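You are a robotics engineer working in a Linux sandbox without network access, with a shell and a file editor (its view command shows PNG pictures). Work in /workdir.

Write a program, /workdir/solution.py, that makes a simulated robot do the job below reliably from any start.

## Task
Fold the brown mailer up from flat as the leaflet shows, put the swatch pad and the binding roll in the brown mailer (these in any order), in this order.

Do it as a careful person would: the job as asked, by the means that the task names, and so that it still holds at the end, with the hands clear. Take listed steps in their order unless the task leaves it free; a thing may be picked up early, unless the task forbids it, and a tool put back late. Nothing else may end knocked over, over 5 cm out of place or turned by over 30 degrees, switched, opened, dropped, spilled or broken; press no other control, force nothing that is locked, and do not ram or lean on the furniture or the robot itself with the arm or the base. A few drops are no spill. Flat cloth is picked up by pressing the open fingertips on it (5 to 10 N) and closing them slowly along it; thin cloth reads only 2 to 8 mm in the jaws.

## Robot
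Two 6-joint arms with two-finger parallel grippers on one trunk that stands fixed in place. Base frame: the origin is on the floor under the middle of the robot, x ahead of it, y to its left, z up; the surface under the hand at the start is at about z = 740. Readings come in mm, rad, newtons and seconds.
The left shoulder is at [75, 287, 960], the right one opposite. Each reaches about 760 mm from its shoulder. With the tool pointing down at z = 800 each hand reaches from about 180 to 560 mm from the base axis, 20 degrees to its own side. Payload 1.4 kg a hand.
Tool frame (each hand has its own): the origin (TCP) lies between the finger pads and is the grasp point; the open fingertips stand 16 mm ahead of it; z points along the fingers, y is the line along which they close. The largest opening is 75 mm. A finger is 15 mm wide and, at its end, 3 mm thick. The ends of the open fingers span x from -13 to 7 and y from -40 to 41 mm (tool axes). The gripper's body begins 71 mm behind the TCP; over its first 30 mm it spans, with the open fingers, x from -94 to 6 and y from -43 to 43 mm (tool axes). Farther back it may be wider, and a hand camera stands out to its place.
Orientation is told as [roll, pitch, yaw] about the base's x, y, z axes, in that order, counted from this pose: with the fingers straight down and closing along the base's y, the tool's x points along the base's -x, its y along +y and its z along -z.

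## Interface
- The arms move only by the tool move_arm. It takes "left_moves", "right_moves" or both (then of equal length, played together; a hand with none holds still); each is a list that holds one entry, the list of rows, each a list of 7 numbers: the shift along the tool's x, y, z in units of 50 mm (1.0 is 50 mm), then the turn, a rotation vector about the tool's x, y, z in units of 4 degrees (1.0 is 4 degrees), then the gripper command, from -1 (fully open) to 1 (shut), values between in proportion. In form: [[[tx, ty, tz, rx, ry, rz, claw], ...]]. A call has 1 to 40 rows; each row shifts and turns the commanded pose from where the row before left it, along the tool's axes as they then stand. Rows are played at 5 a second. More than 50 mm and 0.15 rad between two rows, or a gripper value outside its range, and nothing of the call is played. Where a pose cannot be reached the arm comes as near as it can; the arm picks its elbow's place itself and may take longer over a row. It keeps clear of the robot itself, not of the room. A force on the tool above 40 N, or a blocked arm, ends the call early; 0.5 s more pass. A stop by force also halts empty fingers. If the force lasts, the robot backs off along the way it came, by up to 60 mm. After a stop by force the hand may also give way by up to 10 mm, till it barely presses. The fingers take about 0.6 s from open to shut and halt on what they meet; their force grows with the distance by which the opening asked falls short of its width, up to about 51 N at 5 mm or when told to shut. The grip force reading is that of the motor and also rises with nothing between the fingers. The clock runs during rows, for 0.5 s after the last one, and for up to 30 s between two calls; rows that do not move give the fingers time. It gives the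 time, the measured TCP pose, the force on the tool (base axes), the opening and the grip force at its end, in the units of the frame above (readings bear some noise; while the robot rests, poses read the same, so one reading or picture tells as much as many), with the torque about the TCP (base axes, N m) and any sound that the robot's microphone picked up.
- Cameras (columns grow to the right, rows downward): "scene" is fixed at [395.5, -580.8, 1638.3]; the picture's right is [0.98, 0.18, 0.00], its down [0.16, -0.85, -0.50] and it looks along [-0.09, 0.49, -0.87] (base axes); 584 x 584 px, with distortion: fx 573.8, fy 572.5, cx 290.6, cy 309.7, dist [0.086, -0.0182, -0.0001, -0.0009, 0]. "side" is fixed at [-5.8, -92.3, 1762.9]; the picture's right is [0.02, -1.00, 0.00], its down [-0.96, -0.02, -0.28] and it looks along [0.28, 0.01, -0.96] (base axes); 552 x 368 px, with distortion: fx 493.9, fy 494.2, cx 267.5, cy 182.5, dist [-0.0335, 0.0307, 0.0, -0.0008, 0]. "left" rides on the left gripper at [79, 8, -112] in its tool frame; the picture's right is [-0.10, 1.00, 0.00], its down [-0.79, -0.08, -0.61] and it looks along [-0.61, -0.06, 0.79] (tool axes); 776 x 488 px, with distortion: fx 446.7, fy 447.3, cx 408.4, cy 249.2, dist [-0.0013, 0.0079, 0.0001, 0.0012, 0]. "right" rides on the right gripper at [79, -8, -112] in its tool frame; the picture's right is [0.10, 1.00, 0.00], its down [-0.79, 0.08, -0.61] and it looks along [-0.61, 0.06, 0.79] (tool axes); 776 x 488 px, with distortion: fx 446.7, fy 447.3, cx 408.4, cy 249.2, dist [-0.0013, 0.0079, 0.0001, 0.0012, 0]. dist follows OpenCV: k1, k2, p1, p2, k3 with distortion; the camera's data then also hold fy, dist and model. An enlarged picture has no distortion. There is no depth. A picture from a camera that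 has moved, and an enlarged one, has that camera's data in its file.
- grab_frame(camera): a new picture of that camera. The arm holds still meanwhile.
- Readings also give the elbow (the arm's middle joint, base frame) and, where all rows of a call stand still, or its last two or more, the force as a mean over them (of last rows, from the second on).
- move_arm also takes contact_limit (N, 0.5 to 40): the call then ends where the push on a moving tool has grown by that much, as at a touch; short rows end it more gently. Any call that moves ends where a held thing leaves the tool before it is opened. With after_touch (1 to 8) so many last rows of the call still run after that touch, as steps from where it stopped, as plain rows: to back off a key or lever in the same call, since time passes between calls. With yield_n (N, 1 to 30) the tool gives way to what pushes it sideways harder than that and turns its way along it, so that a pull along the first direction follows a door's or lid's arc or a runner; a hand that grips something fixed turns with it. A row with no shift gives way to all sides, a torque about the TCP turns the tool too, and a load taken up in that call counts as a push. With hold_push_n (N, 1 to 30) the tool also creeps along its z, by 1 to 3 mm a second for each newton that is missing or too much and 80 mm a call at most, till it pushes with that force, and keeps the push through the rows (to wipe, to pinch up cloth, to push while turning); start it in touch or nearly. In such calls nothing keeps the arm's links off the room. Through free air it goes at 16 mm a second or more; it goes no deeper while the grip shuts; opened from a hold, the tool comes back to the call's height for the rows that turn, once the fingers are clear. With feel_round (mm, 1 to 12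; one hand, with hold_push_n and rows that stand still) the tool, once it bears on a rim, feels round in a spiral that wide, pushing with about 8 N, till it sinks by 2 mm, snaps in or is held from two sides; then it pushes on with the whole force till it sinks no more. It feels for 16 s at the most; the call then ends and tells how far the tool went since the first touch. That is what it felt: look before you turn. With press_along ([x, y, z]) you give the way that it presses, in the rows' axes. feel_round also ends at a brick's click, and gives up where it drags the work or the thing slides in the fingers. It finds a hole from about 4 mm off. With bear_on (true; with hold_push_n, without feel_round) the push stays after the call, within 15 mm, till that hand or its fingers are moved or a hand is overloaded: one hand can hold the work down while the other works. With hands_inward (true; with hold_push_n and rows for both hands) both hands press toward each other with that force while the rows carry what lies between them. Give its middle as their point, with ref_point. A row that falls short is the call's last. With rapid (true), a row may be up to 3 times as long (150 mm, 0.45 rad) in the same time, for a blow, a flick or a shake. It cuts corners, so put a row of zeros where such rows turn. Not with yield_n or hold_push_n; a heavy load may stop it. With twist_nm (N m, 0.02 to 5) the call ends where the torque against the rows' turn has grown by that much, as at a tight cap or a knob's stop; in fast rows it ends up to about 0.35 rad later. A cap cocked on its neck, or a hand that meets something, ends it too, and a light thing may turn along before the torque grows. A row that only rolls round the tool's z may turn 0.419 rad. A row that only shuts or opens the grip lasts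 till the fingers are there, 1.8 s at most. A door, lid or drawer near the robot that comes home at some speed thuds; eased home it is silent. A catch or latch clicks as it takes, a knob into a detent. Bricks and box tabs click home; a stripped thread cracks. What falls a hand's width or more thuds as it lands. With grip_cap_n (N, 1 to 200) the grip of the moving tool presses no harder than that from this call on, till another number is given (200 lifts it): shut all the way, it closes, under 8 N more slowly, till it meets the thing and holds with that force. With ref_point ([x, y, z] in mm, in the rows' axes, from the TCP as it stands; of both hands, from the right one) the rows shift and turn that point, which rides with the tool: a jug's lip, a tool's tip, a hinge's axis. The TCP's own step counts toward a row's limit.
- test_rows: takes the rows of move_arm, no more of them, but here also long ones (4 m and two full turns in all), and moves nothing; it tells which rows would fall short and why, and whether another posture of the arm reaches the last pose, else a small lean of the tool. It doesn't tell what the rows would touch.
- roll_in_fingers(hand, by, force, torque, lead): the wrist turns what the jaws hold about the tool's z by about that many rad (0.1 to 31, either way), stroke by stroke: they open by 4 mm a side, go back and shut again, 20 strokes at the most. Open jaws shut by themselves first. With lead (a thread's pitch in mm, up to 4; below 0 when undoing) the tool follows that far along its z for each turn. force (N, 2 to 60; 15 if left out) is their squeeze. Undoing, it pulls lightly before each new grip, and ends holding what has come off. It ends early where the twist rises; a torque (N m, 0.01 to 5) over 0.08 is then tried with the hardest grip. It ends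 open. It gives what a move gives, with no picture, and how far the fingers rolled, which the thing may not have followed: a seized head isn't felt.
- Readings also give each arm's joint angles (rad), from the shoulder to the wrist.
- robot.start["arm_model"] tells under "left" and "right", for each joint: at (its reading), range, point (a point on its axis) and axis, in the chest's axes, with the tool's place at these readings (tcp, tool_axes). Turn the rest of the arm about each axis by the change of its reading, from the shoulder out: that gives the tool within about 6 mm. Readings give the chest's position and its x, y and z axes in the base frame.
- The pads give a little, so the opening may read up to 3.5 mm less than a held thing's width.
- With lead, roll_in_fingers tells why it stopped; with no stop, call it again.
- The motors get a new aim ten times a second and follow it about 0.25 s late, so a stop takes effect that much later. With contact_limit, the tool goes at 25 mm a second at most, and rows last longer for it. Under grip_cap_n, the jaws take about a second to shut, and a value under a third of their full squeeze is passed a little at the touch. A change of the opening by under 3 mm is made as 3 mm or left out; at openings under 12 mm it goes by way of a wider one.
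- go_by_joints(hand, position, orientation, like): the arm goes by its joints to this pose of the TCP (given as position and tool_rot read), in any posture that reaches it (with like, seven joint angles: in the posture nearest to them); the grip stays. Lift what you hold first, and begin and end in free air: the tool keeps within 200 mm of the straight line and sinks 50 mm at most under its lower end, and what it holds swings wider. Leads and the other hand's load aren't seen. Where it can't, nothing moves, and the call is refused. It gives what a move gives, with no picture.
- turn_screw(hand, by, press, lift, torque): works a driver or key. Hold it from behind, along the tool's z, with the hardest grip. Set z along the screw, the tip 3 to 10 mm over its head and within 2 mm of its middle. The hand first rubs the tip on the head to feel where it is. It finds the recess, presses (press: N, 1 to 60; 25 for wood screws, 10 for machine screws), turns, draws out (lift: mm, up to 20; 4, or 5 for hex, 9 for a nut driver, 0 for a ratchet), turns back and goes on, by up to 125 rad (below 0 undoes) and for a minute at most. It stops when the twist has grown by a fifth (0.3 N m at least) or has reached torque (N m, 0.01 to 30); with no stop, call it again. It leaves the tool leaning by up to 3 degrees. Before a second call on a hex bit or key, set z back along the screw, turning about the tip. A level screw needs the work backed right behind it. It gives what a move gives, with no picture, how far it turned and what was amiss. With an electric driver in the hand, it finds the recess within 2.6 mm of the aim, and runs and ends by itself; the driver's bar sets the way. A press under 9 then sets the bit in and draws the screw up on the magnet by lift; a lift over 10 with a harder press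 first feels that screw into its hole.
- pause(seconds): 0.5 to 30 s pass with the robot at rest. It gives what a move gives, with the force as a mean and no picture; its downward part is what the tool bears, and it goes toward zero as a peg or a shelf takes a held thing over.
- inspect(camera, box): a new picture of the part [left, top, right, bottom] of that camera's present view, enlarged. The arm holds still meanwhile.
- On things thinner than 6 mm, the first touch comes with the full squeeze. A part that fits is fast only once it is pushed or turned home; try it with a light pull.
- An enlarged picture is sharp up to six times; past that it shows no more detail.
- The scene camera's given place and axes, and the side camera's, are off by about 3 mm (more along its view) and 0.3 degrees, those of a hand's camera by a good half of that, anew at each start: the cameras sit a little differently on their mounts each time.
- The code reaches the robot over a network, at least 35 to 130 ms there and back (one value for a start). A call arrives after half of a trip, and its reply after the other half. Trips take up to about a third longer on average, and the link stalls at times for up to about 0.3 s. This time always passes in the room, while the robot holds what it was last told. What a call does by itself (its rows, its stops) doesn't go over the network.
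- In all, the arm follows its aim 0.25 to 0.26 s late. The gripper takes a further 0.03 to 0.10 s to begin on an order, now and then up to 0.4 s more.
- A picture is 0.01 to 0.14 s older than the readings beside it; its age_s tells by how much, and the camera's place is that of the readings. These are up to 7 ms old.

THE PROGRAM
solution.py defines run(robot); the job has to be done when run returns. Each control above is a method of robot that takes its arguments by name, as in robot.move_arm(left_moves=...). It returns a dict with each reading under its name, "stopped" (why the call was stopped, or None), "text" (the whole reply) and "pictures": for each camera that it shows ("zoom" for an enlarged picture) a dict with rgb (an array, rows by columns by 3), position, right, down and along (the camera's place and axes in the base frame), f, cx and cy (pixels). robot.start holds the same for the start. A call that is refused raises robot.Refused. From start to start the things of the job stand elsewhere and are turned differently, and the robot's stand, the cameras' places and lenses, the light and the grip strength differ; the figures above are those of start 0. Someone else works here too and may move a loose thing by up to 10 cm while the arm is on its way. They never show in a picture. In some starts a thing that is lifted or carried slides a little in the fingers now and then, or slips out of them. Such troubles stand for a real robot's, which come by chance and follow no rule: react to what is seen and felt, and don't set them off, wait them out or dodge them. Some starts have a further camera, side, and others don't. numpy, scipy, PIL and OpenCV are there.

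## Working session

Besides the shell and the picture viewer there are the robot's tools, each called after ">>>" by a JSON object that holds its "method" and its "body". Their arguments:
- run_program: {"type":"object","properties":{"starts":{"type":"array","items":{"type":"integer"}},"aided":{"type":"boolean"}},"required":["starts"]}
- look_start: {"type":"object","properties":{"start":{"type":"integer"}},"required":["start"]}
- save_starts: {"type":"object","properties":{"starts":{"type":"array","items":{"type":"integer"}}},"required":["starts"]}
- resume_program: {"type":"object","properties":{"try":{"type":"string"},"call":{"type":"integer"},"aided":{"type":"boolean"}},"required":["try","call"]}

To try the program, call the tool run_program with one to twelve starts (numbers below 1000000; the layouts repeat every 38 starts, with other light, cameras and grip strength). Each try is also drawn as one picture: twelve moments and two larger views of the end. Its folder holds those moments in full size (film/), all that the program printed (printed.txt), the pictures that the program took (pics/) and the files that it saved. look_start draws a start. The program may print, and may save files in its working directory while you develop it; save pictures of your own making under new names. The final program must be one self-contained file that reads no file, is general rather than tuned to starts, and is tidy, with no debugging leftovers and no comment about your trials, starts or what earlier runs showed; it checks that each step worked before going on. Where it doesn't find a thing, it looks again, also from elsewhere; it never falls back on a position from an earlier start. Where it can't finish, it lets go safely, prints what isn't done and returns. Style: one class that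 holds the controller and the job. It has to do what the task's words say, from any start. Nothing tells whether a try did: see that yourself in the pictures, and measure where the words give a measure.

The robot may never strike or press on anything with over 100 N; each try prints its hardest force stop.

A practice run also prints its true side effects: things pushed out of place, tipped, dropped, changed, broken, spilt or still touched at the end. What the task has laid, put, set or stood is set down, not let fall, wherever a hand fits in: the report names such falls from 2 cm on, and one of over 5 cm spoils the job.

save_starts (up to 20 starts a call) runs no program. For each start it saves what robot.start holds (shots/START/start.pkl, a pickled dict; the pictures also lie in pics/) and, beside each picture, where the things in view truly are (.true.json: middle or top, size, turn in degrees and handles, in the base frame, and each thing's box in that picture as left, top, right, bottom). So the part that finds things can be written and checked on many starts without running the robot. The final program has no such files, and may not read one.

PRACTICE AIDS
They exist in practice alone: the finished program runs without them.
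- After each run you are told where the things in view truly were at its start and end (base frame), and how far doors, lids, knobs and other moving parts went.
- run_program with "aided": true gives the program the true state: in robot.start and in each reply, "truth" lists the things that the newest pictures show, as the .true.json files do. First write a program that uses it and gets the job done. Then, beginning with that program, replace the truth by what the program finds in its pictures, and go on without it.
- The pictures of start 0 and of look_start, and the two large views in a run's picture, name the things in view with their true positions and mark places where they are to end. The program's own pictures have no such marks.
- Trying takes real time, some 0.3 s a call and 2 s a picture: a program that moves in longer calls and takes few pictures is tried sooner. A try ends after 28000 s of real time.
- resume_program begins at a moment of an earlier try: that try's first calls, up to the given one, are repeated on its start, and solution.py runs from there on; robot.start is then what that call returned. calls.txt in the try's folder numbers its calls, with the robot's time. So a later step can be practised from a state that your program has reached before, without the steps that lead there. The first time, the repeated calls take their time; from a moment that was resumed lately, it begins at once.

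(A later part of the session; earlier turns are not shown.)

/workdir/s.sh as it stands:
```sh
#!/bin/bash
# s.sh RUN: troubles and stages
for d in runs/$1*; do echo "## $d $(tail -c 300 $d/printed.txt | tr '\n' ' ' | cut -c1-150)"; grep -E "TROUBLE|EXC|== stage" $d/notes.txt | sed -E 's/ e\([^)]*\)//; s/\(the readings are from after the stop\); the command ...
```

>>> {"method": "run_program", "body": {"starts": [44,47,53,55,56,57,61,62,63,65,67,68], "aided": true}}

```text
start 44: the simulator could not run this start; take another

start 47: the program ran to its end; ended at 1482 s after 821 calls; force stops 0; side effects: none; picture: runs/141_start47/film.png
truly, at the start (base frame, mm): brown mailer middle [453.0, 128.0, 741.0], turned -55.0 degrees; swatch pad middle [482.0, -185.0, 752.0], turned -57.0 degrees; brown mailer inside top [456.0, 130.0, 743.0], turned -55.0 degrees; binding roll middle [350.0, -105.0, 756.0], turned 140.0 degrees; tray middle [389.0, -385.0, 767.0], turned -90.0 degrees; brown mailer left front ear middle [304.0, 181.0, 741.0], turned to -0.0 degrees (shut 90.0, open 0.0); brown mailer left outer wall middle [377.0, 237.0, 741.0], turned to 0.0 degrees (shut 90.0, open 0.0); brown mailer left wall top middle [359.0, 263.0, 741.0], turned to 0.0 degrees (shut 90.0, open 0.0); brown mailer left inner wall middle [341.0, 289.0, 741.0], turned to 0.0 degrees (shut 90.0, open 0.0); green tag middle [555.0, -570.0, 780.0], turned -90.0 degrees; brown mailer front wall middle [376.0, 75.0, 741.0], turned to 0.0 degrees (shut 90.0, open 0.0); cloth middle [380.0, -729.0, 741.0], its own corners [[245.0, -542.0, 741.0], [246.0, -902.0, 742.0], [506.0, -911.0, 741.0], [505.0, -551.0, 741.0]], 100% lying open; brown mailer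 left back ear middle [455.0, 285.0, 741.0], turned to 0.0 degrees (shut 90.0, open 0.0); red tag middle [615.0, -570.0, 780.0], turned -90.0 degrees; brown mailer back wall middle [529.0, 180.0, 741.0], turned to -0.0 degrees (shut 90.0, open 0.0); brown mailer right front ear middle [450.0, -30.0, 741.0], turned to -0.0 degrees (shut 90.0, open 0.0)
truly, at the end (base frame, mm): brown mailer middle [464.0, 110.0, 741.0], turned -76.0 degrees; swatch pad middle [473.0, 83.0, 755.0], turned 16.0 degrees; brown mailer inside top [468.0, 111.0, 743.0], turned -76.0 degrees; binding roll middle [452.0, 151.0, 759.0], turned -9.0 degrees; brown mailer right lid wing middle [555.0, 16.0, 864.0], turned to 0.1 degrees (shut 90.0, open 0.0); brown mailer right wall top middle [488.0, 13.0, 799.0], turned to 92.7 degrees (shut 90.0, open 0.0); brown mailer right front ear middle [454.0, 5.0, 770.0], turned to 89.6 degrees (shut 90.0, open 0.0); brown mailer right outer wall middle [489.0, 10.0, 771.0], turned to 89.5 degrees (shut 90.0, open 0.0); brown mailer right inner wall middle [488.0, 17.0, 771.0], turned to 86.6 degrees (shut 90.0, open 0.0); brown mailer right back ear middle [523.0, 22.0, 769.0], turned to 89.6 degrees (shut 90.0, open 0.0); brown mailer lid middle [527.0, 126.0, 862.0], turned to -0.1 degrees (shut 90.0, open 0.0); brown mailer tuck flap middle [528.0, 126.0, 950.0], turned to -0.0 degrees (shut 90.0, open 0.0); brown mailer front wall middle [402.0, 95.0, 770.0], turned to 89.4 degrees (shut 90.0, open 0.0); brown mailer back wall middle [526.0, 126.0, 771.0], turned to 89.6 degrees (shut 90.0, open 0.0); brown mailer left lid wing middle [498.0, 236.0, 864.0], turned to 5.4 degrees (shut 90.0, open 0.0); brown mailer left wall top middle [440.0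, 208.0, 800.0], turned to 89.8 degrees (shut 90.0, open 0.0)
truly, parts that move: brown mailer left front ear turns from 90 (shut) to 0 (open) degrees: -0 at the start, -29.4 to 156.2 on the way, 89.6 at the end; brown mailer left outer wall turns from 90 (shut) to 0 (open) degrees: 0 at the start, 0 to 91 on the way, 89.5 at the end; brown mailer left wall top turns from 90 (shut) to 0 (open) degrees: 0 at the start, 0 to 99.2 on the way, 89.8 at the end; brown mailer left inner wall turns from 90 (shut) to 0 (open) degrees: 0 at the start, -0.4 to 110.3 on the way, 89.5 at the end; brown mailer front wall turns from 90 (shut) to 0 (open) degrees: 0 at the start, 0 to 147.2 on the way, 89.4 at the end; brown mailer left back ear turns from 90 (shut) to 0 (open) degrees: 0 at the start, -45.8 to 154.9 on the way, 89.6 at the end; brown mailer back wall turns from 90 (shut) to 0 (open) degrees: -0 at the start, -0.2 to 151.1 on the way, 89.6 at the end; brown mailer right front ear turns from 90 (shut) to 0 (open) degrees: -0 at the start, -29.4 to 149.6 on the way, 89.6 at the end

start 53: the program ran to its end; ended at 1794 s after 965 calls; force stops 2, the hardest at 40 N; side effects: none; picture: runs/141_start53/film.png
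truly, at the start (base frame, mm): brown mailer middle [401.0, 201.0, 741.0], turned -117.0 degrees; swatch pad middle [448.0, -61.0, 752.0], turned 120.0 degrees; brown mailer inside top [404.0, 200.0, 743.0], turned -117.0 degrees; binding roll middle [345.0, -84.0, 756.0], turned 53.0 degrees; brown mailer front wall middle [318.0, 244.0, 741.0], turned to 0.0 degrees (shut 90.0, open 0.0); tray middle [389.0, -335.0, 767.0], turned -90.0 degrees; brown mailer left front ear middle [378.0, 358.0, 741.0], turned to -0.0 degrees (shut 90.0, open 0.0); brown mailer left outer wall middle [461.0, 319.0, 741.0], turned to 0.0 degrees (shut 90.0, open 0.0); brown mailer right front ear middle [261.0, 129.0, 741.0], turned to -0.0 degrees (shut 90.0, open 0.0); green tag middle [555.0, -520.0, 780.0], turned -90.0 degrees; brown mailer left wall top middle [476.0, 348.0, 741.0], turned to 0.0 degrees (shut 90.0, open 0.0); brown mailer right outer wall middle [341.0, 83.0, 741.0], turned to 0.0 degrees (shut 90.0, open 0.0); brown mailer back wall middle [484.0, 159.0, 741.0], turned to -0.0 degrees (shut 90.0, open 0.0); brown mailer left inner wall middle [490.0, 377.0, 741.0], turned to 0.0 degrees (shut 90.0, open 0.0); brown mailer right wall top middle [326.0, 55.0, 741.0], turned to 0.0 degrees (shut 90.0, open 0.0); brown mailer left back ear middle [541.0, 274.0, 741.0], turned to 0.0 degrees (shut 90.0, open 0.0)
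truly, at the end (base frame, mm): brown mailer middle [455.0, 134.0, 741.0], turned -77.0 degrees; swatch pad middle [463.0, 103.0, 755.0], turned 12.0 degrees; brown mailer inside top [459.0, 134.0, 743.0], turned -77.0 degrees; binding roll middle [442.0, 179.0, 759.0], turned 139.0 degrees; brown mailer right lid wing middle [544.0, 38.0, 864.0], turned to -0.1 degrees (shut 90.0, open 0.0); brown mailer right wall top middle [477.0, 36.0, 799.0], turned to 92.7 degrees (shut 90.0, open 0.0); brown mailer right outer wall middle [478.0, 33.0, 771.0], turned to 89.5 degrees (shut 90.0, open 0.0); brown mailer right front ear middle [443.0, 28.0, 770.0], turned to 89.6 degrees (shut 90.0, open 0.0); brown mailer right inner wall middle [477.0, 40.0, 771.0], turned to 86.6 degrees (shut 90.0, open 0.0); brown mailer right back ear middle [512.0, 44.0, 769.0], turned to 89.6 degrees (shut 90.0, open 0.0); brown mailer lid middle [518.0, 148.0, 862.0], turned to -0.2 degrees (shut 90.0, open 0.0); brown mailer tuck flap middle [519.0, 148.0, 950.0], turned to -0.0 degrees (shut 90.0, open 0.0); brown mailer front wall middle [392.0, 119.0, 770.0], turned to 89.4 degrees (shut 90.0, open 0.0); brown mailer back wall middle [517.0, 148.0, 771.0], turned to 89.6 degrees (shut 90.0, open 0.0); brown mailer left lid wing middle [490.0, 258.0, 864.0], turned to 7.2 degrees (shut 90.0, open 0.0); brown mailer left wall top middle [432.0, 231.0, 799.0], turned to 93.3 degrees (shut 90.0, open 0.0)
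truly, parts that move: brown mailer front wall turns from 90 (shut) to 0 (open) degrees: 0 at the start, 0 to 146.6 on the way, 89.4 at the end; brown mailer left front ear turns from 90 (shut) to 0 (open) degrees: -0 at the start, -27.9 to 156.9 on the way, 89.6 at the end; brown mailer left outer wall turns from 90 (shut) to 0 (open) degrees: 0 at the start, 0 to 91.2 on the way, 89.5 at the end; brown mailer right front ear turns from 90 (shut) to 0 (open) degrees: -0 at the start, -27.9 to 155.8 on the way, 89.6 at the end; brown mailer left wall top turns from 90 (shut) to 0 (open) degrees: 0 at the start, 0 to 98.8 on the way, 93.3 at the end; brown mailer right outer wall turns from 90 (shut) to 0 (open) degrees: 0 at the start, 0 to 90.5 on the way, 89.5 at the end; brown mailer back wall turns from 90 (shut) to 0 (open) degrees: -0 at the start, -0.2 to 153 on the way, 89.6 at the end; brown mailer left inner wall turns from 90 (shut) to 0 (open) degrees: 0 at the start, -0.1 to 109.3 on the way, 86 at the end

start 55: the program ran to its end; ended at 2272 s after 1212 calls; force stops 5, the hardest at 40 N; side effects: none; picture: runs/141_start55/film.png
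truly, at the start (base frame, mm): brown mailer middle [307.0, 242.0, 741.0], turned -98.0 degrees; swatch pad middle [428.0, 17.0, 752.0], turned 171.0 degrees; brown mailer inside top [311.0, 241.0, 743.0], turned -98.0 degrees; binding roll middle [340.0, -98.0, 756.0], turned -48.0 degrees; brown mailer left outer wall middle [325.0, 373.0, 741.0], turned to 0.0 degrees (shut 90.0, open 0.0); brown mailer left wall top middle [330.0, 405.0, 741.0], turned to 0.0 degrees (shut 90.0, open 0.0); brown mailer left inner wall middle [334.0, 436.0, 741.0], turned to 0.0 degrees (shut 90.0, open 0.0); brown mailer left back ear middle [416.0, 356.0, 741.0], turned to 0.0 degrees (shut 90.0, open 0.0); brown mailer left front ear middle [234.0, 382.0, 741.0], turned to -0.0 degrees (shut 90.0, open 0.0); tray middle [389.0, -285.0, 767.0], turned -90.0 degrees; brown mailer back wall middle [399.0, 229.0, 741.0], turned to -0.0 degrees (shut 90.0, open 0.0); brown mailer front wall middle [215.0, 255.0, 741.0], turned to 0.0 degrees (shut 90.0, open 0.0); brown mailer left lid wing middle [507.0, 328.0, 741.0], turned to 0.0 degrees (shut 90.0, open 0.0); brown mailer lid middle [489.0, 216.0, 741.0], turned to -0.0 degrees (shut 90.0, open 0.0); green tag middle [555.0, -470.0, 780.0], turned -90.0 degrees; cloth middle [380.0, -629.0, 741.0], its own corners [[245.0, -442.0, 741.0], [246.0, -802.0, 742.0], [506.0, -811.0, 741.0], [505.0, -451.0, 741.0]], 100% lying open
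truly, at the end (base frame, mm): brown mailer middle [448.0, 124.0, 741.0], turned -81.0 degrees; swatch pad middle [452.0, 91.0, 755.0], turned -173.0 degrees; brown mailer inside top [452.0, 124.0, 743.0], turned -81.0 degrees; binding roll middle [441.0, 169.0, 759.0], turned 24.0 degrees; brown mailer right lid wing middle [535.0, 23.0, 863.0], turned to -0.2 degrees (shut 90.0, open 0.0); brown mailer right wall top middle [464.0, 25.0, 800.0], turned to 87.4 degrees (shut 90.0, open 0.0); brown mailer right outer wall middle [464.0, 22.0, 771.0], turned to 89.5 degrees (shut 90.0, open 0.0); brown mailer right front ear middle [429.0, 19.0, 770.0], turned to 89.6 degrees (shut 90.0, open 0.0); brown mailer right inner wall middle [463.0, 29.0, 771.0], turned to 91.9 degrees (shut 90.0, open 0.0); brown mailer right back ear middle [499.0, 31.0, 769.0], turned to 89.6 degrees (shut 90.0, open 0.0); brown mailer lid middle [517.0, 135.0, 862.0], turned to -4.8 degrees (shut 90.0, open 0.0); brown mailer tuck flap middle [525.0, 136.0, 949.0], turned to -0.5 degrees (shut 90.0, open 0.0); brown mailer front wall middle [385.0, 114.0, 770.0], turned to 89.3 degrees (shut 90.0, open 0.0); brown mailer back wall middle [512.0, 134.0, 771.0], turned to 89.6 degrees (shut 90.0, open 0.0); brown mailer left lid wing middle [497.0, 246.0, 864.0], turned to 6.8 degrees (shut 90.0, open 0.0); brown mailer left wall top middle [432.0, 223.0, 799.0], turned to 92.6 degrees (shut 90.0, open 0.0)
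truly, parts that move: brown mailer left outer wall turns from 90 (shut) to 0 (open) degrees: 0 at the start, -0.1 to 91.3 on the way, 89.5 at the end; brown mailer left wall top turns from 90 (shut) to 0 (open) degrees: 0 at the start, -0.1 to 94.4 on the way, 92.6 at the end; brown mailer left inner wall turns from 90 (shut) to 0 (open) degrees: 0 at the start, -0.1 to 110.9 on the way, 86.7 at the end; brown mailer left back ear turns from 90 (shut) to 0 (open) degrees: 0 at the start, -52.9 to 153.6 on the way, 89.6 at the end; brown mailer left front ear turns from 90 (shut) to 0 (open) degrees: -0 at the start, -18.2 to 162.8 on the way, 89.6 at the end; brown mailer back wall turns from 90 (shut) to 0 (open) degrees: -0 at the start, -0.3 to 153.1 on the way, 89.6 at the end; brown mailer front wall turns from 90 (shut) to 0 (open) degrees: 0 at the start, -0.2 to 142.7 on the way, 89.3 at the end; brown mailer left lid wing turns from 90 (shut) to 0 (open) degrees: 0 at the start, 0 to 11.7 on the way, 6.8 at the end

start 56: the program ran to its end; ended at 3165 s after 1812 calls; force stops 0; side effects: none; picture: runs/141_start56/film.png
truly, at the start (base frame, mm): brown mailer middle [275.0, 106.0, 741.0], turned -92.0 degrees; swatch pad middle [390.0, -148.0, 752.0], turned -125.0 degrees; brown mailer inside top [279.0, 106.0, 743.0], turned -92.0 degrees; binding roll middle [200.0, -192.0, 756.0], turned -61.0 degrees; brown mailer left back ear middle [372.0, 231.0, 741.0], turned to 0.0 degrees (shut 90.0, open 0.0); brown mailer back wall middle [369.0, 103.0, 741.0], turned to -0.0 degrees (shut 90.0, open 0.0); brown mailer left outer wall middle [281.0, 239.0, 741.0], turned to 0.0 degrees (shut 90.0, open 0.0); brown mailer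 left lid wing middle [466.0, 212.0, 741.0], turned to 0.0 degrees (shut 90.0, open 0.0); brown mailer right inner wall middle [268.0, -90.0, 741.0], turned to 0.0 degrees (shut 90.0, open 0.0); brown mailer left wall top middle [282.0, 271.0, 741.0], turned to 0.0 degrees (shut 90.0, open 0.0); brown mailer lid middle [460.0, 99.0, 741.0], turned to -0.0 degrees (shut 90.0, open 0.0); brown mailer right wall top middle [269.0, -58.0, 741.0], turned to 0.0 degrees (shut 90.0, open 0.0); brown mailer right outer wall middle [270.0, -26.0, 741.0], turned to 0.0 degrees (shut 90.0, open 0.0); brown mailer left inner wall middle [283.0, 303.0, 741.0], turned to 0.0 degrees (shut 90.0, open 0.0); brown mailer right back ear middle [362.0, -26.0, 741.0], turned to 0.0 degrees (shut 90.0, open 0.0); brown mailer left front ear middle [189.0, 238.0, 741.0], turned to -0.0 degrees (shut 90.0, open 0.0)
truly, at the end (base frame, mm): brown mailer middle [397.0, 120.0, 741.0], turned -91.0 degrees; swatch pad middle [395.0, -212.0, 752.0], turned 179.0 degrees; brown mailer inside top [401.0, 120.0, 743.0], turned -91.0 degrees; binding roll middle [200.0, -192.0, 756.0], turned -61.0 degrees; brown mailer right wall top middle [395.0, 20.0, 799.0], turned to 92.9 degrees (shut 90.0, open 0.0); brown mailer right lid wing middle [460.0, 5.0, 864.0], turned to 0.1 degrees (shut 90.0, open 0.0); brown mailer right front ear middle [359.0, 20.0, 770.0], turned to 89.6 degrees (shut 90.0, open 0.0); brown mailer right outer wall middle [395.0, 16.0, 771.0], turned to 89.5 degrees (shut 90.0, open 0.0); brown mailer right inner wall middle [395.0, 23.0, 771.0], turned to 86.4 degrees (shut 90.0, open 0.0); brown mailer right back ear middle [430.0, 19.0, 770.0], turned to 89.6 degrees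 (shut 90.0, open 0.0); brown mailer left lid wing middle [462.0, 232.0, 864.0], turned to 4.4 degrees (shut 90.0, open 0.0); brown mailer front wall middle [332.0, 121.0, 770.0], turned to 89.4 degrees (shut 90.0, open 0.0); brown mailer left wall top middle [398.0, 220.0, 800.0], turned to 84.6 degrees (shut 90.0, open 0.0); brown mailer lid middle [462.0, 119.0, 862.0], turned to -0.1 degrees (shut 90.0, open 0.0); brown mailer tuck flap middle [463.0, 119.0, 950.0], turned to 0.4 degrees (shut 90.0, open 0.0); brown mailer left front ear middle [363.0, 221.0, 770.0], turned to 89.6 degrees (shut 90.0, open 0.0)
truly, parts that move: brown mailer left back ear turns from 90 (shut) to 0 (open) degrees: 0 at the start, -43.6 to 155.9 on the way, 89.6 at the end; brown mailer back wall turns from 90 (shut) to 0 (open) degrees: -0 at the start, -0.1 to 150.5 on the way, 89.4 at the end; brown mailer left outer wall turns from 90 (shut) to 0 (open) degrees: 0 at the start, -0.1 to 91 on the way, 89.5 at the end; brown mailer left lid wing turns from 90 (shut) to 0 (open) degrees: 0 at the start, 0 to 14.9 on the way, 4.4 at the end; brown mailer right inner wall turns from 90 (shut) to 0 (open) degrees: 0 at the start, -0.1 to 106.5 on the way, 86.4 at the end; brown mailer left wall top turns from 90 (shut) to 0 (open) degrees: 0 at the start, 0 to 99.1 on the way, 84.6 at the end; brown mailer lid turns from 90 (shut) to 0 (open) degrees: -0 at the start, -12.2 to 10.7 on the way, -0.1 at the end; brown mailer right wall top turns from 90 (shut) to 0 (open) degrees: 0 at the start, 0 to 100.2 on the way, 92.9 at the end

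start 57: the simulator could not run this start; take another

start 61: the program ran to its end; ended at 1013 s after 571 calls; force stops 2, the hardest at 40 N; side effects: mailer is still touched; picture: runs/141_start61/film.png
truly, at the start (base frame, mm): brown mailer middle [436.0, 136.0, 741.0], turned -110.0 degrees; swatch pad middle [355.0, -170.0, 752.0], turned -24.0 degrees; brown mailer inside top [440.0, 135.0, 743.0], turned -110.0 degrees; binding roll middle [480.0, -109.0, 756.0], turned 150.0 degrees; brown mailer front wall middle [349.0, 168.0, 741.0], turned to 0.0 degrees (shut 90.0, open 0.0); brown mailer left front ear middle [393.0, 288.0, 741.0], turned to -0.0 degrees (shut 90.0, open 0.0); tray middle [389.0, -385.0, 767.0], turned -90.0 degrees; brown mailer right front ear middle [306.0, 47.0, 741.0], turned to -0.0 degrees (shut 90.0, open 0.0); brown mailer left outer wall middle [481.0, 261.0, 741.0], turned to 0.0 degrees (shut 90.0, open 0.0); brown mailer right outer wall middle [391.0, 12.0, 741.0], turned to 0.0 degrees (shut 90.0, open 0.0); brown mailer left wall top middle [492.0, 292.0, 741.0], turned to 0.0 degrees (shut 90.0, open 0.0); brown mailer back wall middle [524.0, 105.0, 741.0], turned to -0.0 degrees (shut 90.0, open 0.0); green tag middle [555.0, -570.0, 780.0], turned -90.0 degrees; brown mailer right wall top middle [380.0, -19.0, 741.0], turned to 0.0 degrees (shut 90.0, open 0.0); brown mailer left inner wall middle [502.0, 322.0, 741.0], turned to 0.0 degrees (shut 90.0, open 0.0); brown mailer left back ear middle [566.0, 226.0, 741.0], turned to 0.0 degrees (shut 90.0, open 0.0)
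truly, at the end (base frame, mm): brown mailer middle [332.0, 135.0, 741.0], turned -79.0 degrees; swatch pad middle [355.0, -170.0, 752.0], turned -24.0 degrees; brown mailer inside top [336.0, 136.0, 743.0], turned -79.0 degrees; binding roll middle [516.0, -190.0, 756.0], turned -75.0 degrees; brown mailer front wall middle [241.0, 118.0, 742.0], turned to 0.4 degrees (shut 90.0, open 0.0); brown mailer left front ear middle [217.0, 244.0, 742.0], turned to 0.3 degrees (shut 90.0, open 0.0); brown mailer left outer wall middle [306.0, 265.0, 742.0], turned to 0.1 degrees (shut 90.0, open 0.0); brown mailer left wall top middle [300.0, 297.0, 742.0], turned to -0.0 degrees (shut 90.0, open 0.0); brown mailer left inner wall middle [294.0, 328.0, 742.0], turned to -0.0 degrees (shut 90.0, open 0.0); brown mailer right inner wall middle [369.0, -58.0, 742.0], turned to -0.1 degrees (shut 90.0, open 0.0); brown mailer right wall top middle [363.0, -27.0, 742.0], turned to -0.2 degrees (shut 90.0, open 0.0); brown mailer right front ear middle [266.0, -8.0, 742.0], turned to 0.4 degrees (shut 90.0, open 0.0); brown mailer back wall middle [423.0, 153.0, 742.0], turned to -0.0 degrees (shut 90.0, open 0.0); brown mailer left back ear middle [397.0, 279.0, 742.0], turned to 0.2 degrees (shut 90.0, open 0.0); brown mailer right outer wall middle [357.0, 5.0, 742.0], turned to 0.2 degrees (shut 90.0, open 0.0); brown mailer right back ear middle [446.0, 27.0, 742.0], turned to 0.4 degrees (shut 90.0, open 0.0)
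truly, parts that move: brown mailer front wall turns from 90 (shut) to 0 (open) degrees: 0 at the start, -0.1 to 15.1 on the way, 0.4 at the end; brown mailer left front ear turns from 90 (shut) to 0 (open) degrees: -0 at the start, -0 to 0.4 on the way, 0.3 at the end; brown mailer right front ear turns from 90 (shut) to 0 (open) degrees: -0 at the start, -0 to 0.5 on the way, 0.4 at the end; brown mailer left outer wall turns from 90 (shut) to 0 (open) degrees: 0 at the start, 0 to 1 on the way, 0.1 at the end; brown mailer right outer wall turns from 90 (shut) to 0 (open) degrees: 0 at the start, 0 to 0.8 on the way, 0.2 at the end; brown mailer left wall top turns from 90 (shut) to 0 (open) degrees: 0 at the start, 0 to 0.5 on the way, -0 at the end; brown mailer back wall turns from 90 (shut) to 0 (open) degrees: -0 at the start, -0.1 to -0 on the way, -0 at the end; brown mailer right wall top turns from 90 (shut) to 0 (open) degrees: 0 at the start, -0.3 to 0.3 on the way, -0.2 at the end

start 62: the program ran to its end; ended at 1740 s after 981 calls; force stops 0; side effects: none; picture: runs/141_start62/film.png
truly, at the start (base frame, mm): brown mailer middle [386.0, 244.0, 741.0], turned -108.0 degrees; swatch pad middle [462.0, -73.0, 752.0], turned -173.0 degrees; brown mailer inside top [389.0, 243.0, 743.0], turned -108.0 degrees; binding roll middle [313.0, -58.0, 756.0], turned -50.0 degrees; brown mailer left front ear middle [337.0, 394.0, 741.0], turned to -0.0 degrees (shut 90.0, open 0.0); brown mailer left outer wall middle [426.0, 371.0, 741.0], turned to 0.0 degrees (shut 90.0, open 0.0); brown mailer front wall middle [297.0, 272.0, 741.0], turned to 0.0 degrees (shut 90.0, open 0.0); brown mailer left wall top middle [435.0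, 401.0, 741.0], turned to 0.0 degrees (shut 90.0, open 0.0); brown mailer left inner wall middle [445.0, 432.0, 741.0], turned to 0.0 degrees (shut 90.0, open 0.0); brown mailer left back ear middle [512.0, 339.0, 741.0], turned to 0.0 degrees (shut 90.0, open 0.0); tray middle [439.0, -285.0, 767.0], turned -90.0 degrees; brown mailer back wall middle [474.0, 216.0, 741.0], turned to -0.0 degrees (shut 90.0, open 0.0); brown mailer right front ear middle [259.0, 149.0, 741.0], turned to -0.0 degrees (shut 90.0, open 0.0); brown mailer right outer wall middle [346.0, 118.0, 741.0], turned to 0.0 degrees (shut 90.0, open 0.0); brown mailer left lid wing middle [597.0, 296.0, 741.0], turned to 0.0 degrees (shut 90.0, open 0.0); brown mailer right wall top middle [336.0, 87.0, 741.0], turned to 0.0 degrees (shut 90.0, open 0.0)
truly, at the end (base frame, mm): brown mailer middle [432.0, 126.0, 741.0], turned -89.0 degrees; swatch pad middle [431.0, 95.0, 755.0], turned 179.0 degrees; brown mailer inside top [436.0, 126.0, 743.0], turned -89.0 degrees; binding roll middle [432.0, 172.0, 759.0], turned -79.0 degrees; brown mailer right lid wing middle [498.0, 14.0, 864.0], turned to 0.1 degrees (shut 90.0, open 0.0); brown mailer right wall top middle [434.0, 26.0, 799.0], turned to 92.5 degrees (shut 90.0, open 0.0); brown mailer right outer wall middle [434.0, 23.0, 771.0], turned to 89.5 degrees (shut 90.0, open 0.0); brown mailer right front ear middle [398.0, 26.0, 769.0], turned to 89.6 degrees (shut 90.0, open 0.0); brown mailer right inner wall middle [434.0, 30.0, 771.0], turned to 86.8 degrees (shut 90.0, open 0.0); brown mailer right back ear middle [469.0, 27.0, 769.0], turned to 89.6 degrees (shut 90.0, open 0.0); brown mailer tuck flap middle [497.0, 127.0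, 950.0], turned to 0.6 degrees (shut 90.0, open 0.0); brown mailer lid middle [496.0, 127.0, 862.0], turned to 0.0 degrees (shut 90.0, open 0.0); brown mailer front wall middle [368.0, 125.0, 770.0], turned to 89.5 degrees (shut 90.0, open 0.0); brown mailer left lid wing middle [494.0, 241.0, 864.0], turned to 2.2 degrees (shut 90.0, open 0.0); brown mailer back wall middle [496.0, 127.0, 771.0], turned to 89.7 degrees (shut 90.0, open 0.0); brown mailer left wall top middle [430.0, 226.0, 800.0], turned to 82.4 degrees (shut 90.0, open 0.0)
truly, parts that move: brown mailer left front ear turns from 90 (shut) to 0 (open) degrees: -0 at the start, -35.2 to 155.5 on the way, 89.6 at the end; brown mailer left outer wall turns from 90 (shut) to 0 (open) degrees: 0 at the start, 0 to 90.7 on the way, 89.6 at the end; brown mailer front wall turns from 90 (shut) to 0 (open) degrees: 0 at the start, 0 to 148.5 on the way, 89.5 at the end; brown mailer left wall top turns from 90 (shut) to 0 (open) degrees: 0 at the start, 0 to 99.3 on the way, 82.4 at the end; brown mailer left inner wall turns from 90 (shut) to 0 (open) degrees: 0 at the start, -0.1 to 111.6 on the way, 96.9 at the end; brown mailer left back ear turns from 90 (shut) to 0 (open) degrees: 0 at the start, -35.9 to 155.2 on the way, 89.6 at the end; brown mailer back wall turns from 90 (shut) to 0 (open) degrees: -0 at the start, -0.1 to 148.6 on the way, 89.7 at the end; brown mailer right front ear turns from 90 (shut) to 0 (open) degrees: -0 at the start, -35.2 to 152.2 on the way, 89.6 at the end

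start 63: the simulator could not run this start; take another

start 65: the simulator could not run this start; take another

start 67: the simulator could not run this start; take another

start 68: the program ran to its end; ended at 1319 s after 766 calls; force stops 0; side effects: none; picture: runs/141_start68/film.png
truly, at the start (base frame, mm): brown mailer middle [376.0, 54.0, 741.0], turned -74.0 degrees; swatch pad middle [343.0, -251.0, 752.0], turned 157.0 degrees; brown mailer inside top [379.0, 55.0, 743.0], turned -74.0 degrees; binding roll middle [516.0, -200.0, 756.0], turned 172.0 degrees; brown mailer front wall middle [287.0, 28.0, 741.0], turned to 0.0 degrees (shut 90.0, open 0.0); brown mailer left outer wall middle [339.0, 181.0, 741.0], turned to 0.0 degrees (shut 90.0, open 0.0); brown mailer left front ear middle [252.0, 152.0, 741.0], turned to -0.0 degrees (shut 90.0, open 0.0); brown mailer left wall top middle [330.0, 212.0, 741.0], turned to 0.0 degrees (shut 90.0, open 0.0); brown mailer back wall middle [465.0, 80.0, 741.0], turned to -0.0 degrees (shut 90.0, open 0.0); tray middle [389.0, -435.0, 767.0], turned -90.0 degrees; brown mailer left inner wall middle [321.0, 243.0, 741.0], turned to 0.0 degrees (shut 90.0, open 0.0); brown mailer left back ear middle [428.0, 203.0, 741.0], turned to 0.0 degrees (shut 90.0, open 0.0); brown mailer right front ear middle [323.0, -95.0, 741.0], turned to -0.0 degrees (shut 90.0, open 0.0); brown mailer right outer wall middle [413.0, -73.0, 741.0], turned to 0.0 degrees (shut 90.0, open 0.0); brown mailer right wall top middle [422.0, -104.0, 741.0], turned to 0.0 degrees (shut 90.0, open 0.0); brown mailer right back ear middle [500.0, -44.0, 741.0], turned to 0.0 degrees (shut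 90.0, open 0.0)
truly, at the end (base frame, mm): brown mailer middle [418.0, 97.0, 741.0], turned -78.0 degrees; swatch pad middle [427.0, 77.0, 755.0], turned -169.0 degrees; brown mailer inside top [422.0, 98.0, 743.0], turned -78.0 degrees; binding roll middle [396.0, 150.0, 759.0], turned 17.0 degrees; brown mailer right lid wing middle [506.0, 0.0, 864.0], turned to 0.0 degrees (shut 90.0, open 0.0); brown mailer right wall top middle [438.0, -1.0, 799.0], turned to 92.6 degrees (shut 90.0, open 0.0); brown mailer right outer wall middle [439.0, -5.0, 771.0], turned to 89.5 degrees (shut 90.0, open 0.0); brown mailer right front ear middle [403.0, -9.0, 770.0], turned to 89.6 degrees (shut 90.0, open 0.0); brown mailer right inner wall middle [438.0, 2.0, 771.0], turned to 86.7 degrees (shut 90.0, open 0.0); brown mailer right back ear middle [473.0, 6.0, 770.0], turned to 89.6 degrees (shut 90.0, open 0.0); brown mailer tuck flap middle [485.0, 111.0, 950.0], turned to -0.2 degrees (shut 90.0, open 0.0); brown mailer lid middle [483.0, 111.0, 862.0], turned to -1.0 degrees (shut 90.0, open 0.0); brown mailer front wall middle [355.0, 83.0, 770.0], turned to 89.3 degrees (shut 90.0, open 0.0); brown mailer left lid wing middle [458.0, 221.0, 864.0], turned to 3.1 degrees (shut 90.0, open 0.0); brown mailer back wall middle [481.0, 110.0, 771.0], turned to 89.4 degrees (shut 90.0, open 0.0); brown mailer left wall top middle [397.0, 195.0, 800.0], turned to 88.3 degrees (shut 90.0, open 0.0)
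truly, parts that move: brown mailer front wall turns from 90 (shut) to 0 (open) degrees: 0 at the start, 0 to 146.9 on the way, 89.3 at the end; brown mailer left outer wall turns from 90 (shut) to 0 (open) degrees: 0 at the start, 0 to 90.6 on the way, 89.5 at the end; brown mailer left front ear turns from 90 (shut) to 0 (open) degrees: -0 at the start, -28 to 154.6 on the way, 89.6 at the end; brown mailer left wall top turns from 90 (shut) to 0 (open) degrees: 0 at the start, 0 to 99.5 on the way, 88.3 at the end; brown mailer back wall turns from 90 (shut) to 0 (open) degrees: -0 at the start, -0.1 to 148.5 on the way, 89.4 at the end; brown mailer left inner wall turns from 90 (shut) to 0 (open) degrees: 0 at the start, -0.1 to 112.1 on the way, 91 at the end; brown mailer left back ear turns from 90 (shut) to 0 (open) degrees: 0 at the start, -35.6 to 152.4 on the way, 89.6 at the end; brown mailer right front ear turns from 90 (shut) to 0 (open) degrees: -0 at the start, -28 to 152.3 on the way, 89.6 at the end
```

```bash
cd /workdir; ls runs | tail -13; for s in 44 57 63 65 67; do ls runs/141_start$s 2>/dev/null | tr '\n' ' '; echo; done; ./s.sh 141; df -h /workdir | tail -1; free -m
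```

```text
140_start10
141_start44
141_start47
141_start53
141_start55
141_start56
141_start57
141_start61
141_start62
141_start63
141_start65
141_start67
141_start68
notes.txt pics printed.txt solution.py states.pkl 
log.pkl notes.txt pics printed.txt solution.py states.pkl 
notes.txt pics printed.txt solution.py states.pkl 
notes.txt pics printed.txt solution.py states.pkl 
notes.txt pics printed.txt solution.py states.pkl 
## runs/141_start44 
  s15 [935]  (stopped in row 1 (right hand):  at 40 N ): l(-22,99,13) g26/0 Li=98 M[  9 -10  -7] 
  last stage 22 at 1191.7
## runs/141_start47 
  s2 [197] the rim of the front wall slips off the finger: l(-67,65,93) g75/0   
  s2 [244] the rim of the front wall slips off the finger: l(-69,66,89) g75/0   
   ... x4
  last stage 25 at 1482.3
## runs/141_start53 
  s2 [220]  (stopped in row 7 (left hand):  at 40 N ): l(-92,64,6) g61/0   
  s2 [316]  (stopped in row 8 (left hand):  at 40 N ): l(-100,64,6) g61/0  M[-6  2  1] 
  s2 [361] the rim of the front wall slips off the finger: l(-71,65,91) g75/0  M[ 7 -1  0] 
  s2 [404] the rim of the front wall slips off the finger: l(-70,65,91) g75/0   
   ... x5
  s22 [1664] the binding roll is not between the fingers: r(-150,185,9) g0/30  M[2 2 0] 
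  last stage 25 at 1793.7
## runs/141_start55 
  s2 [238]  (stopped in row 4 (left hand):  at 40 N ): l(-105,65,5) g67/0  M[-6  7  1] 
  s2 [350] the rim of the front wall slips off the finger: l(-79,61,91) g75/0  M[-14  -1   0] 
  s2 [382]  (stopped in row 8 (left hand):  at 40 N ): l(-91,65,6) g55/2   
  s2 [488] the finger does not catch the rim of the front wall: l(-86,64,22) g73/0  M[-7  8  0] 
  s2 [595] the finger does not catch the rim of the front wall: l(-87,67,20) g57/0  M[-16   1   0] 
  s2 [641] the rim of the front wall slips off the finger: l(-68,65,91) g75/0  M[ 0 -4  0] 
  s2 [732]  (stopped in row 2 (left hand):  at 40 N ): l(-100,63,7) g62/0  M[-13   0   1] 
  s2 [804]  (stopped in row 2 (left hand):  at 40 N ): l(-88,64,8) g61/0  M[ 3  1 -1] 
  s3 [924] the rim of the back wall slips off the finger: l(66,112,88) g75/0   
  s21 [2083]  (stopped in row 3 (left hand):  at 40 N ): l(21,63,10) g50/0  M[17 32  0] 
  s22 [2144] the binding roll is not between the fingers: r(-139,199,12) g0/15   
  last stage 25 at 2271.9
## runs/141_start56 
  s2 [191] the rim of the front wall slips off the finger: l(-72,66,90) g75/0  M[-1 -3  0] 
  s12 [754]  (stopped in row 4 (left hand): the arm was blocked; the commanded pose is now the measured one): l(130,137,114) g0/42   
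  s22 [1157] the binding roll is out of reach: r(-69,216,151) g0/43   
  s22 [1196] the binding roll is out of reach: r(-68,218,150) g75/0   
   ... x6
  s22 [1356] the binding roll does not get into the mailer: r(-69,220,150) g75/0   
  s22 [1360] the binding roll is out of reach: l(-71,216,150) g50/0   
  s22 [1382] the binding roll is out of reach: r(-70,217,149) g75/0   
   ... x6
  s22 [1529] the binding roll does not get into the mailer: r(-70,218,151) g75/0   
  s22 [1533] the binding roll is out of reach: r(-71,219,150) g75/0   
  s22 [1555] the binding roll is out of reach: r(-70,219,150) g75/0   
   ... x6
  s22 [1717] the binding roll does not get into the mailer: r(-70,218,150) g75/0   
  s22 [1722] the binding roll is out of reach: l(-70,216,150) g50/0   
  s22 [1760] the binding roll is out of reach: r(-70,219,149) g75/0   
   ... x6
  s22 [1894] the binding roll does not get into the mailer: r(-68,219,150) g75/0   
  s22 [1898] the binding roll is out of reach: r(-70,220,149) g75/0   
  s22 [1922] the binding roll is out of reach: r(-70,218,151) g75/0   
   ... x6
  s22 [2059] the binding roll does not get into the mailer: r(-68,218,151) g75/0   
  s22 [2064] the binding roll is out of reach: l(-70,217,150) g50/0   
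  s22 [2087] the binding roll is out of reach: r(-71,218,150) g75/0   
   ... x6
  s22 [2209] the binding roll does not get into the mailer: r(-68,217,150) g75/0   
  s22 [2214] the binding roll is out of reach: r(-70,219,149) g75/0   
  s22 [2238] the binding roll is out of reach: r(-70,220,150) g75/0   
   ... x6
  s22 [2357] the binding roll does not get into the mailer: r(-69,218,151) g75/0   
  s22 [2361] the binding roll is out of reach: l(-69,218,150) g50/0   
  s22 [2401] the binding roll is out of reach: r(-69,218,150) g75/0   
   ... x6
  s22 [2534] the binding roll does not get into the mailer: r(-68,218,150) g75/0   
  s22 [2539] the binding roll is out of reach: r(-71,219,150) g75/0   
  s22 [2561] the binding roll is out of reach: r(-69,217,152) g75/0   
   ... x6
  s22 [2679] the binding roll does not get into the mailer: r(-70,219,151) g75/0   
  s22 [2684] the binding roll is out of reach: l(-72,217,150) g50/0   
  s22 [2709] the binding roll is out of reach: r(-71,218,151) g75/0   
   ... x6
  s22 [2830] the binding roll does not get into the mailer: r(-68,217,150) g75/0   
  s22 [2835] the binding roll is out of reach: r(-70,220,150) g75/0   
  s22 [2860] the binding roll is out of reach: r(-69,219,150) g75/0   
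   ... x6
  s22 [3014] the binding roll does not get into the mailer: r(-68,216,150) g75/0   
  s22 [3018] the binding roll is out of reach: l(-69,217,151) g50/0   
  s22 [3040] the binding roll is out of reach: r(-70,216,149) g75/0   
   ... x6
  s22 [3165] the binding roll does not get into the mailer: r(-70,217,149) g75/0   
  s22 EXC Trouble the binding roll does not get into the mailer ['persist:1895']
  last stage 22 at 1157.3
## runs/141_start57 
  s0 [67]  (left hand out of reach, approached as far as the arm can): l(-52,220,165) g75/0   
  s0 [133]  (left hand out of reach, approached as far as the arm can): l(-48,216,162) g75/0   
   ... x12
  s0 EXC Trouble  (left hand out of reach, approached as far as the arm can) ['persist:1895']
  last stage 0 at 0.0
## runs/141_start61 
  s2 [295] the finger does not catch the rim of the front wall: l(-95,68,14) g59/0  M[-26   1   1] 
  s2 [407] the finger does not catch the rim of the front wall: l(-92,67,14) g60/0  M[-23   1   1] 
  s2 [475] the rim of the front wall slips off the finger: l(-77,65,92) g75/0  M[-4 -2  0] 
  s2 [575] the finger does not catch the rim of the front wall: l(-87,68,14) g57/0  M[-17   3   1] 
  s2 [681]  (stopped in row 8 (left hand):  at 40 N ): l(-95,64,4) g52/0  M[-22   1   1] 
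  s2 [736] the left hand cannot reach [217. 176. 756.]: l(-90,66,3) g52/0  M[-9 -2  0] 
  s2 [776] the left hand cannot reach [218. 177. 757.]: l(-86,68,2) g55/0  M[-5 -3  0] 
   ... x7
  s2 EXC Trouble the left hand cannot reach [196. 186. 763.] ['persist:1895']
  last stage 2 at 189.4
## runs/141_start62 
  s2 [194] the rim of the front wall slips off the finger: l(-72,65,91) g75/0  M[-4 -5  0] 
  s2 [240] the rim of the front wall slips off the finger: l(-72,63,91) g75/0  M[-3 -4  0] 
  s3 [408] the finger does not catch the rim of the back wall: l(97,112,21) g70/0   
  s15 [1151] the tabs of the left side do not click home: l(-70,220,150) g0/42  M[21 -9 -8] 
  last stage 25 at 1739.6
## runs/141_start63 
  s20 [1129]  (stopped in row 1 (left hand):  at 40 N ): r(-19,96,10) g8/52 front=87 Rfe=90 Rt=71 Ri=109 Rbe=90 M[0 3 0] 
  last stage 23 at 1249.2
## runs/141_start65 
  s2 [205] the rim of the front wall slips off the finger: l(-66,66,89) g75/0  M[ 4 -4  0] 
  s2 [317] the finger does not catch the rim of the front wall: l(-98,65,16) g58/0  M[-15   1   0] 
  last stage 16 at 1197.8
## runs/141_start67 
  s2 [216]  (stopped in row 8 (left hand):  at 40 N ): l(-97,68,3) g61/0  M[-6  1  1] 
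  last stage 23 at 1188.0
## runs/141_start68 
  s2 [154] the rim of the front wall slips off the finger: l(-74,64,90) g75/0   
  s16 [939] the fingers have come down on the binding roll: r(19,300,26) g74/0   
  s20 [1130] the tabs of the right side do not click home: r(-69,220,150) g0/39   
  last stage 25 at 1318.6
/dev/vda        252G   12G   70G  14% /
               total        used        free      shared  buff/cache   available
Mem:            3984         355        3013          13         856        3629
Swap:              0           0           0
```

```bash
cd /workdir; dmesg 2>/dev/null | tail -8; for s in 44 47 57 63 65 67 68; do ls -l --time-style=full-iso runs/141_start$s/notes.txt | cut -c24-; cat runs/141_start$s/printed.txt | tail -2 | cut -c1-200; done; ./s.sh 134 | grep -E "##|s2|s3 " | grep -v "s2[0-9]" | cut -c1-110; diff src_134/d_job.py src/d_job.py
```

```text
t 23131 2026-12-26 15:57:56.444660496 +0000 runs/141_start44/notes.txt
t 29609 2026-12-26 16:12:41.100660496 +0000 runs/141_start47/notes.txt
t 2694 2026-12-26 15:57:55.532660496 +0000 runs/141_start57/notes.txt
t 24918 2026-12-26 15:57:54.668660496 +0000 runs/141_start63/notes.txt
t 26431 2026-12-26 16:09:16.732660496 +0000 runs/141_start65/notes.txt
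t 23755 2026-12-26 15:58:13.592660496 +0000 runs/141_start67/notes.txt
t 25540 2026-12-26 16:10:44.192660496 +0000 runs/141_start68/notes.txt
## runs/134_start10 
  s2 [149] front not folded
  s2 [186] front not folded
  s3 [312] back not folded
## runs/134_start12 
## runs/134_start14 
## runs/134_start16 
  s3 [277] back not folded
  s3 [355] back not folded
## runs/134_start2 
## runs/134_start21 
## runs/134_start26 
## runs/134_start3 
## runs/134_start4 
  s2 [149] front not folded
## runs/134_start8 
  s3 [280] back not folded
  s3 [341] back not folded
105c105
<         s, v, lean, height = (1, 113, -7, 55.5) if wall == 'back' else (-1, 65, 0, 58)
---
>         s, v, lean, height = (1, 115, -7, 55.5) if wall == 'back' else (-1, 65, 0, 58)
125,127c125,127
<             catches = 0
<             for roll in np.arange(level, level - 12, -1.3):
<                 stood, pinch = standing(), step(roll, 17, (0, down))
---
>             catches, stood = [], standing()
>             for roll in np.arange(level, level - 13, -1.3):
>                 pinch = step(roll, 17, (0, down))
133,134c133,136
<                 catches += caught > 0
<                 if catches == 2 + min(rim // 2.5, 3) or s * (standing() - stood)[0] > 4.5:
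---
>                 catches += [caught] * bool(caught)
>                 if s * (standing() - stood)[0] > 5 + 2 * min(len(catches), 2):
>                     return roll, 0
>                 if len(catches) == 3 + min(rim // 2.5, 2) or 0 < caught < max(catches or [0]) - 1.2:
159c161,162
<         for roll in np.arange(first, 40, 4.5):
---
>         rolls = np.arange(first, 40, 4.5)
>         for roll, squeeze in [*zip(rolls, (13, 14, 16, 17)), *product(rolls[3:], [27])]:
164c167
<             self.move(hand, lift, grip_cap_n=np.interp(roll - first, (4, 14), (13, 18)))
---
>             self.move(hand, lift, grip_cap_n=squeeze)
166a170
>         slipped = self.width(hand) < 47 and roll < 37
169a174,175
>         if slipped:
>             raise Trouble(f'the rim of the {wall} wall slips off the finger')
276c282
<         self.move(hand, tip_at(-134, low, rows=3), tip_at(-122, low)._replace(speed=4),
---
>         self.move(hand, tip_at(-134, low + 5, rows=3), tip_at(-122, low + 1)._replace(speed=4),
```

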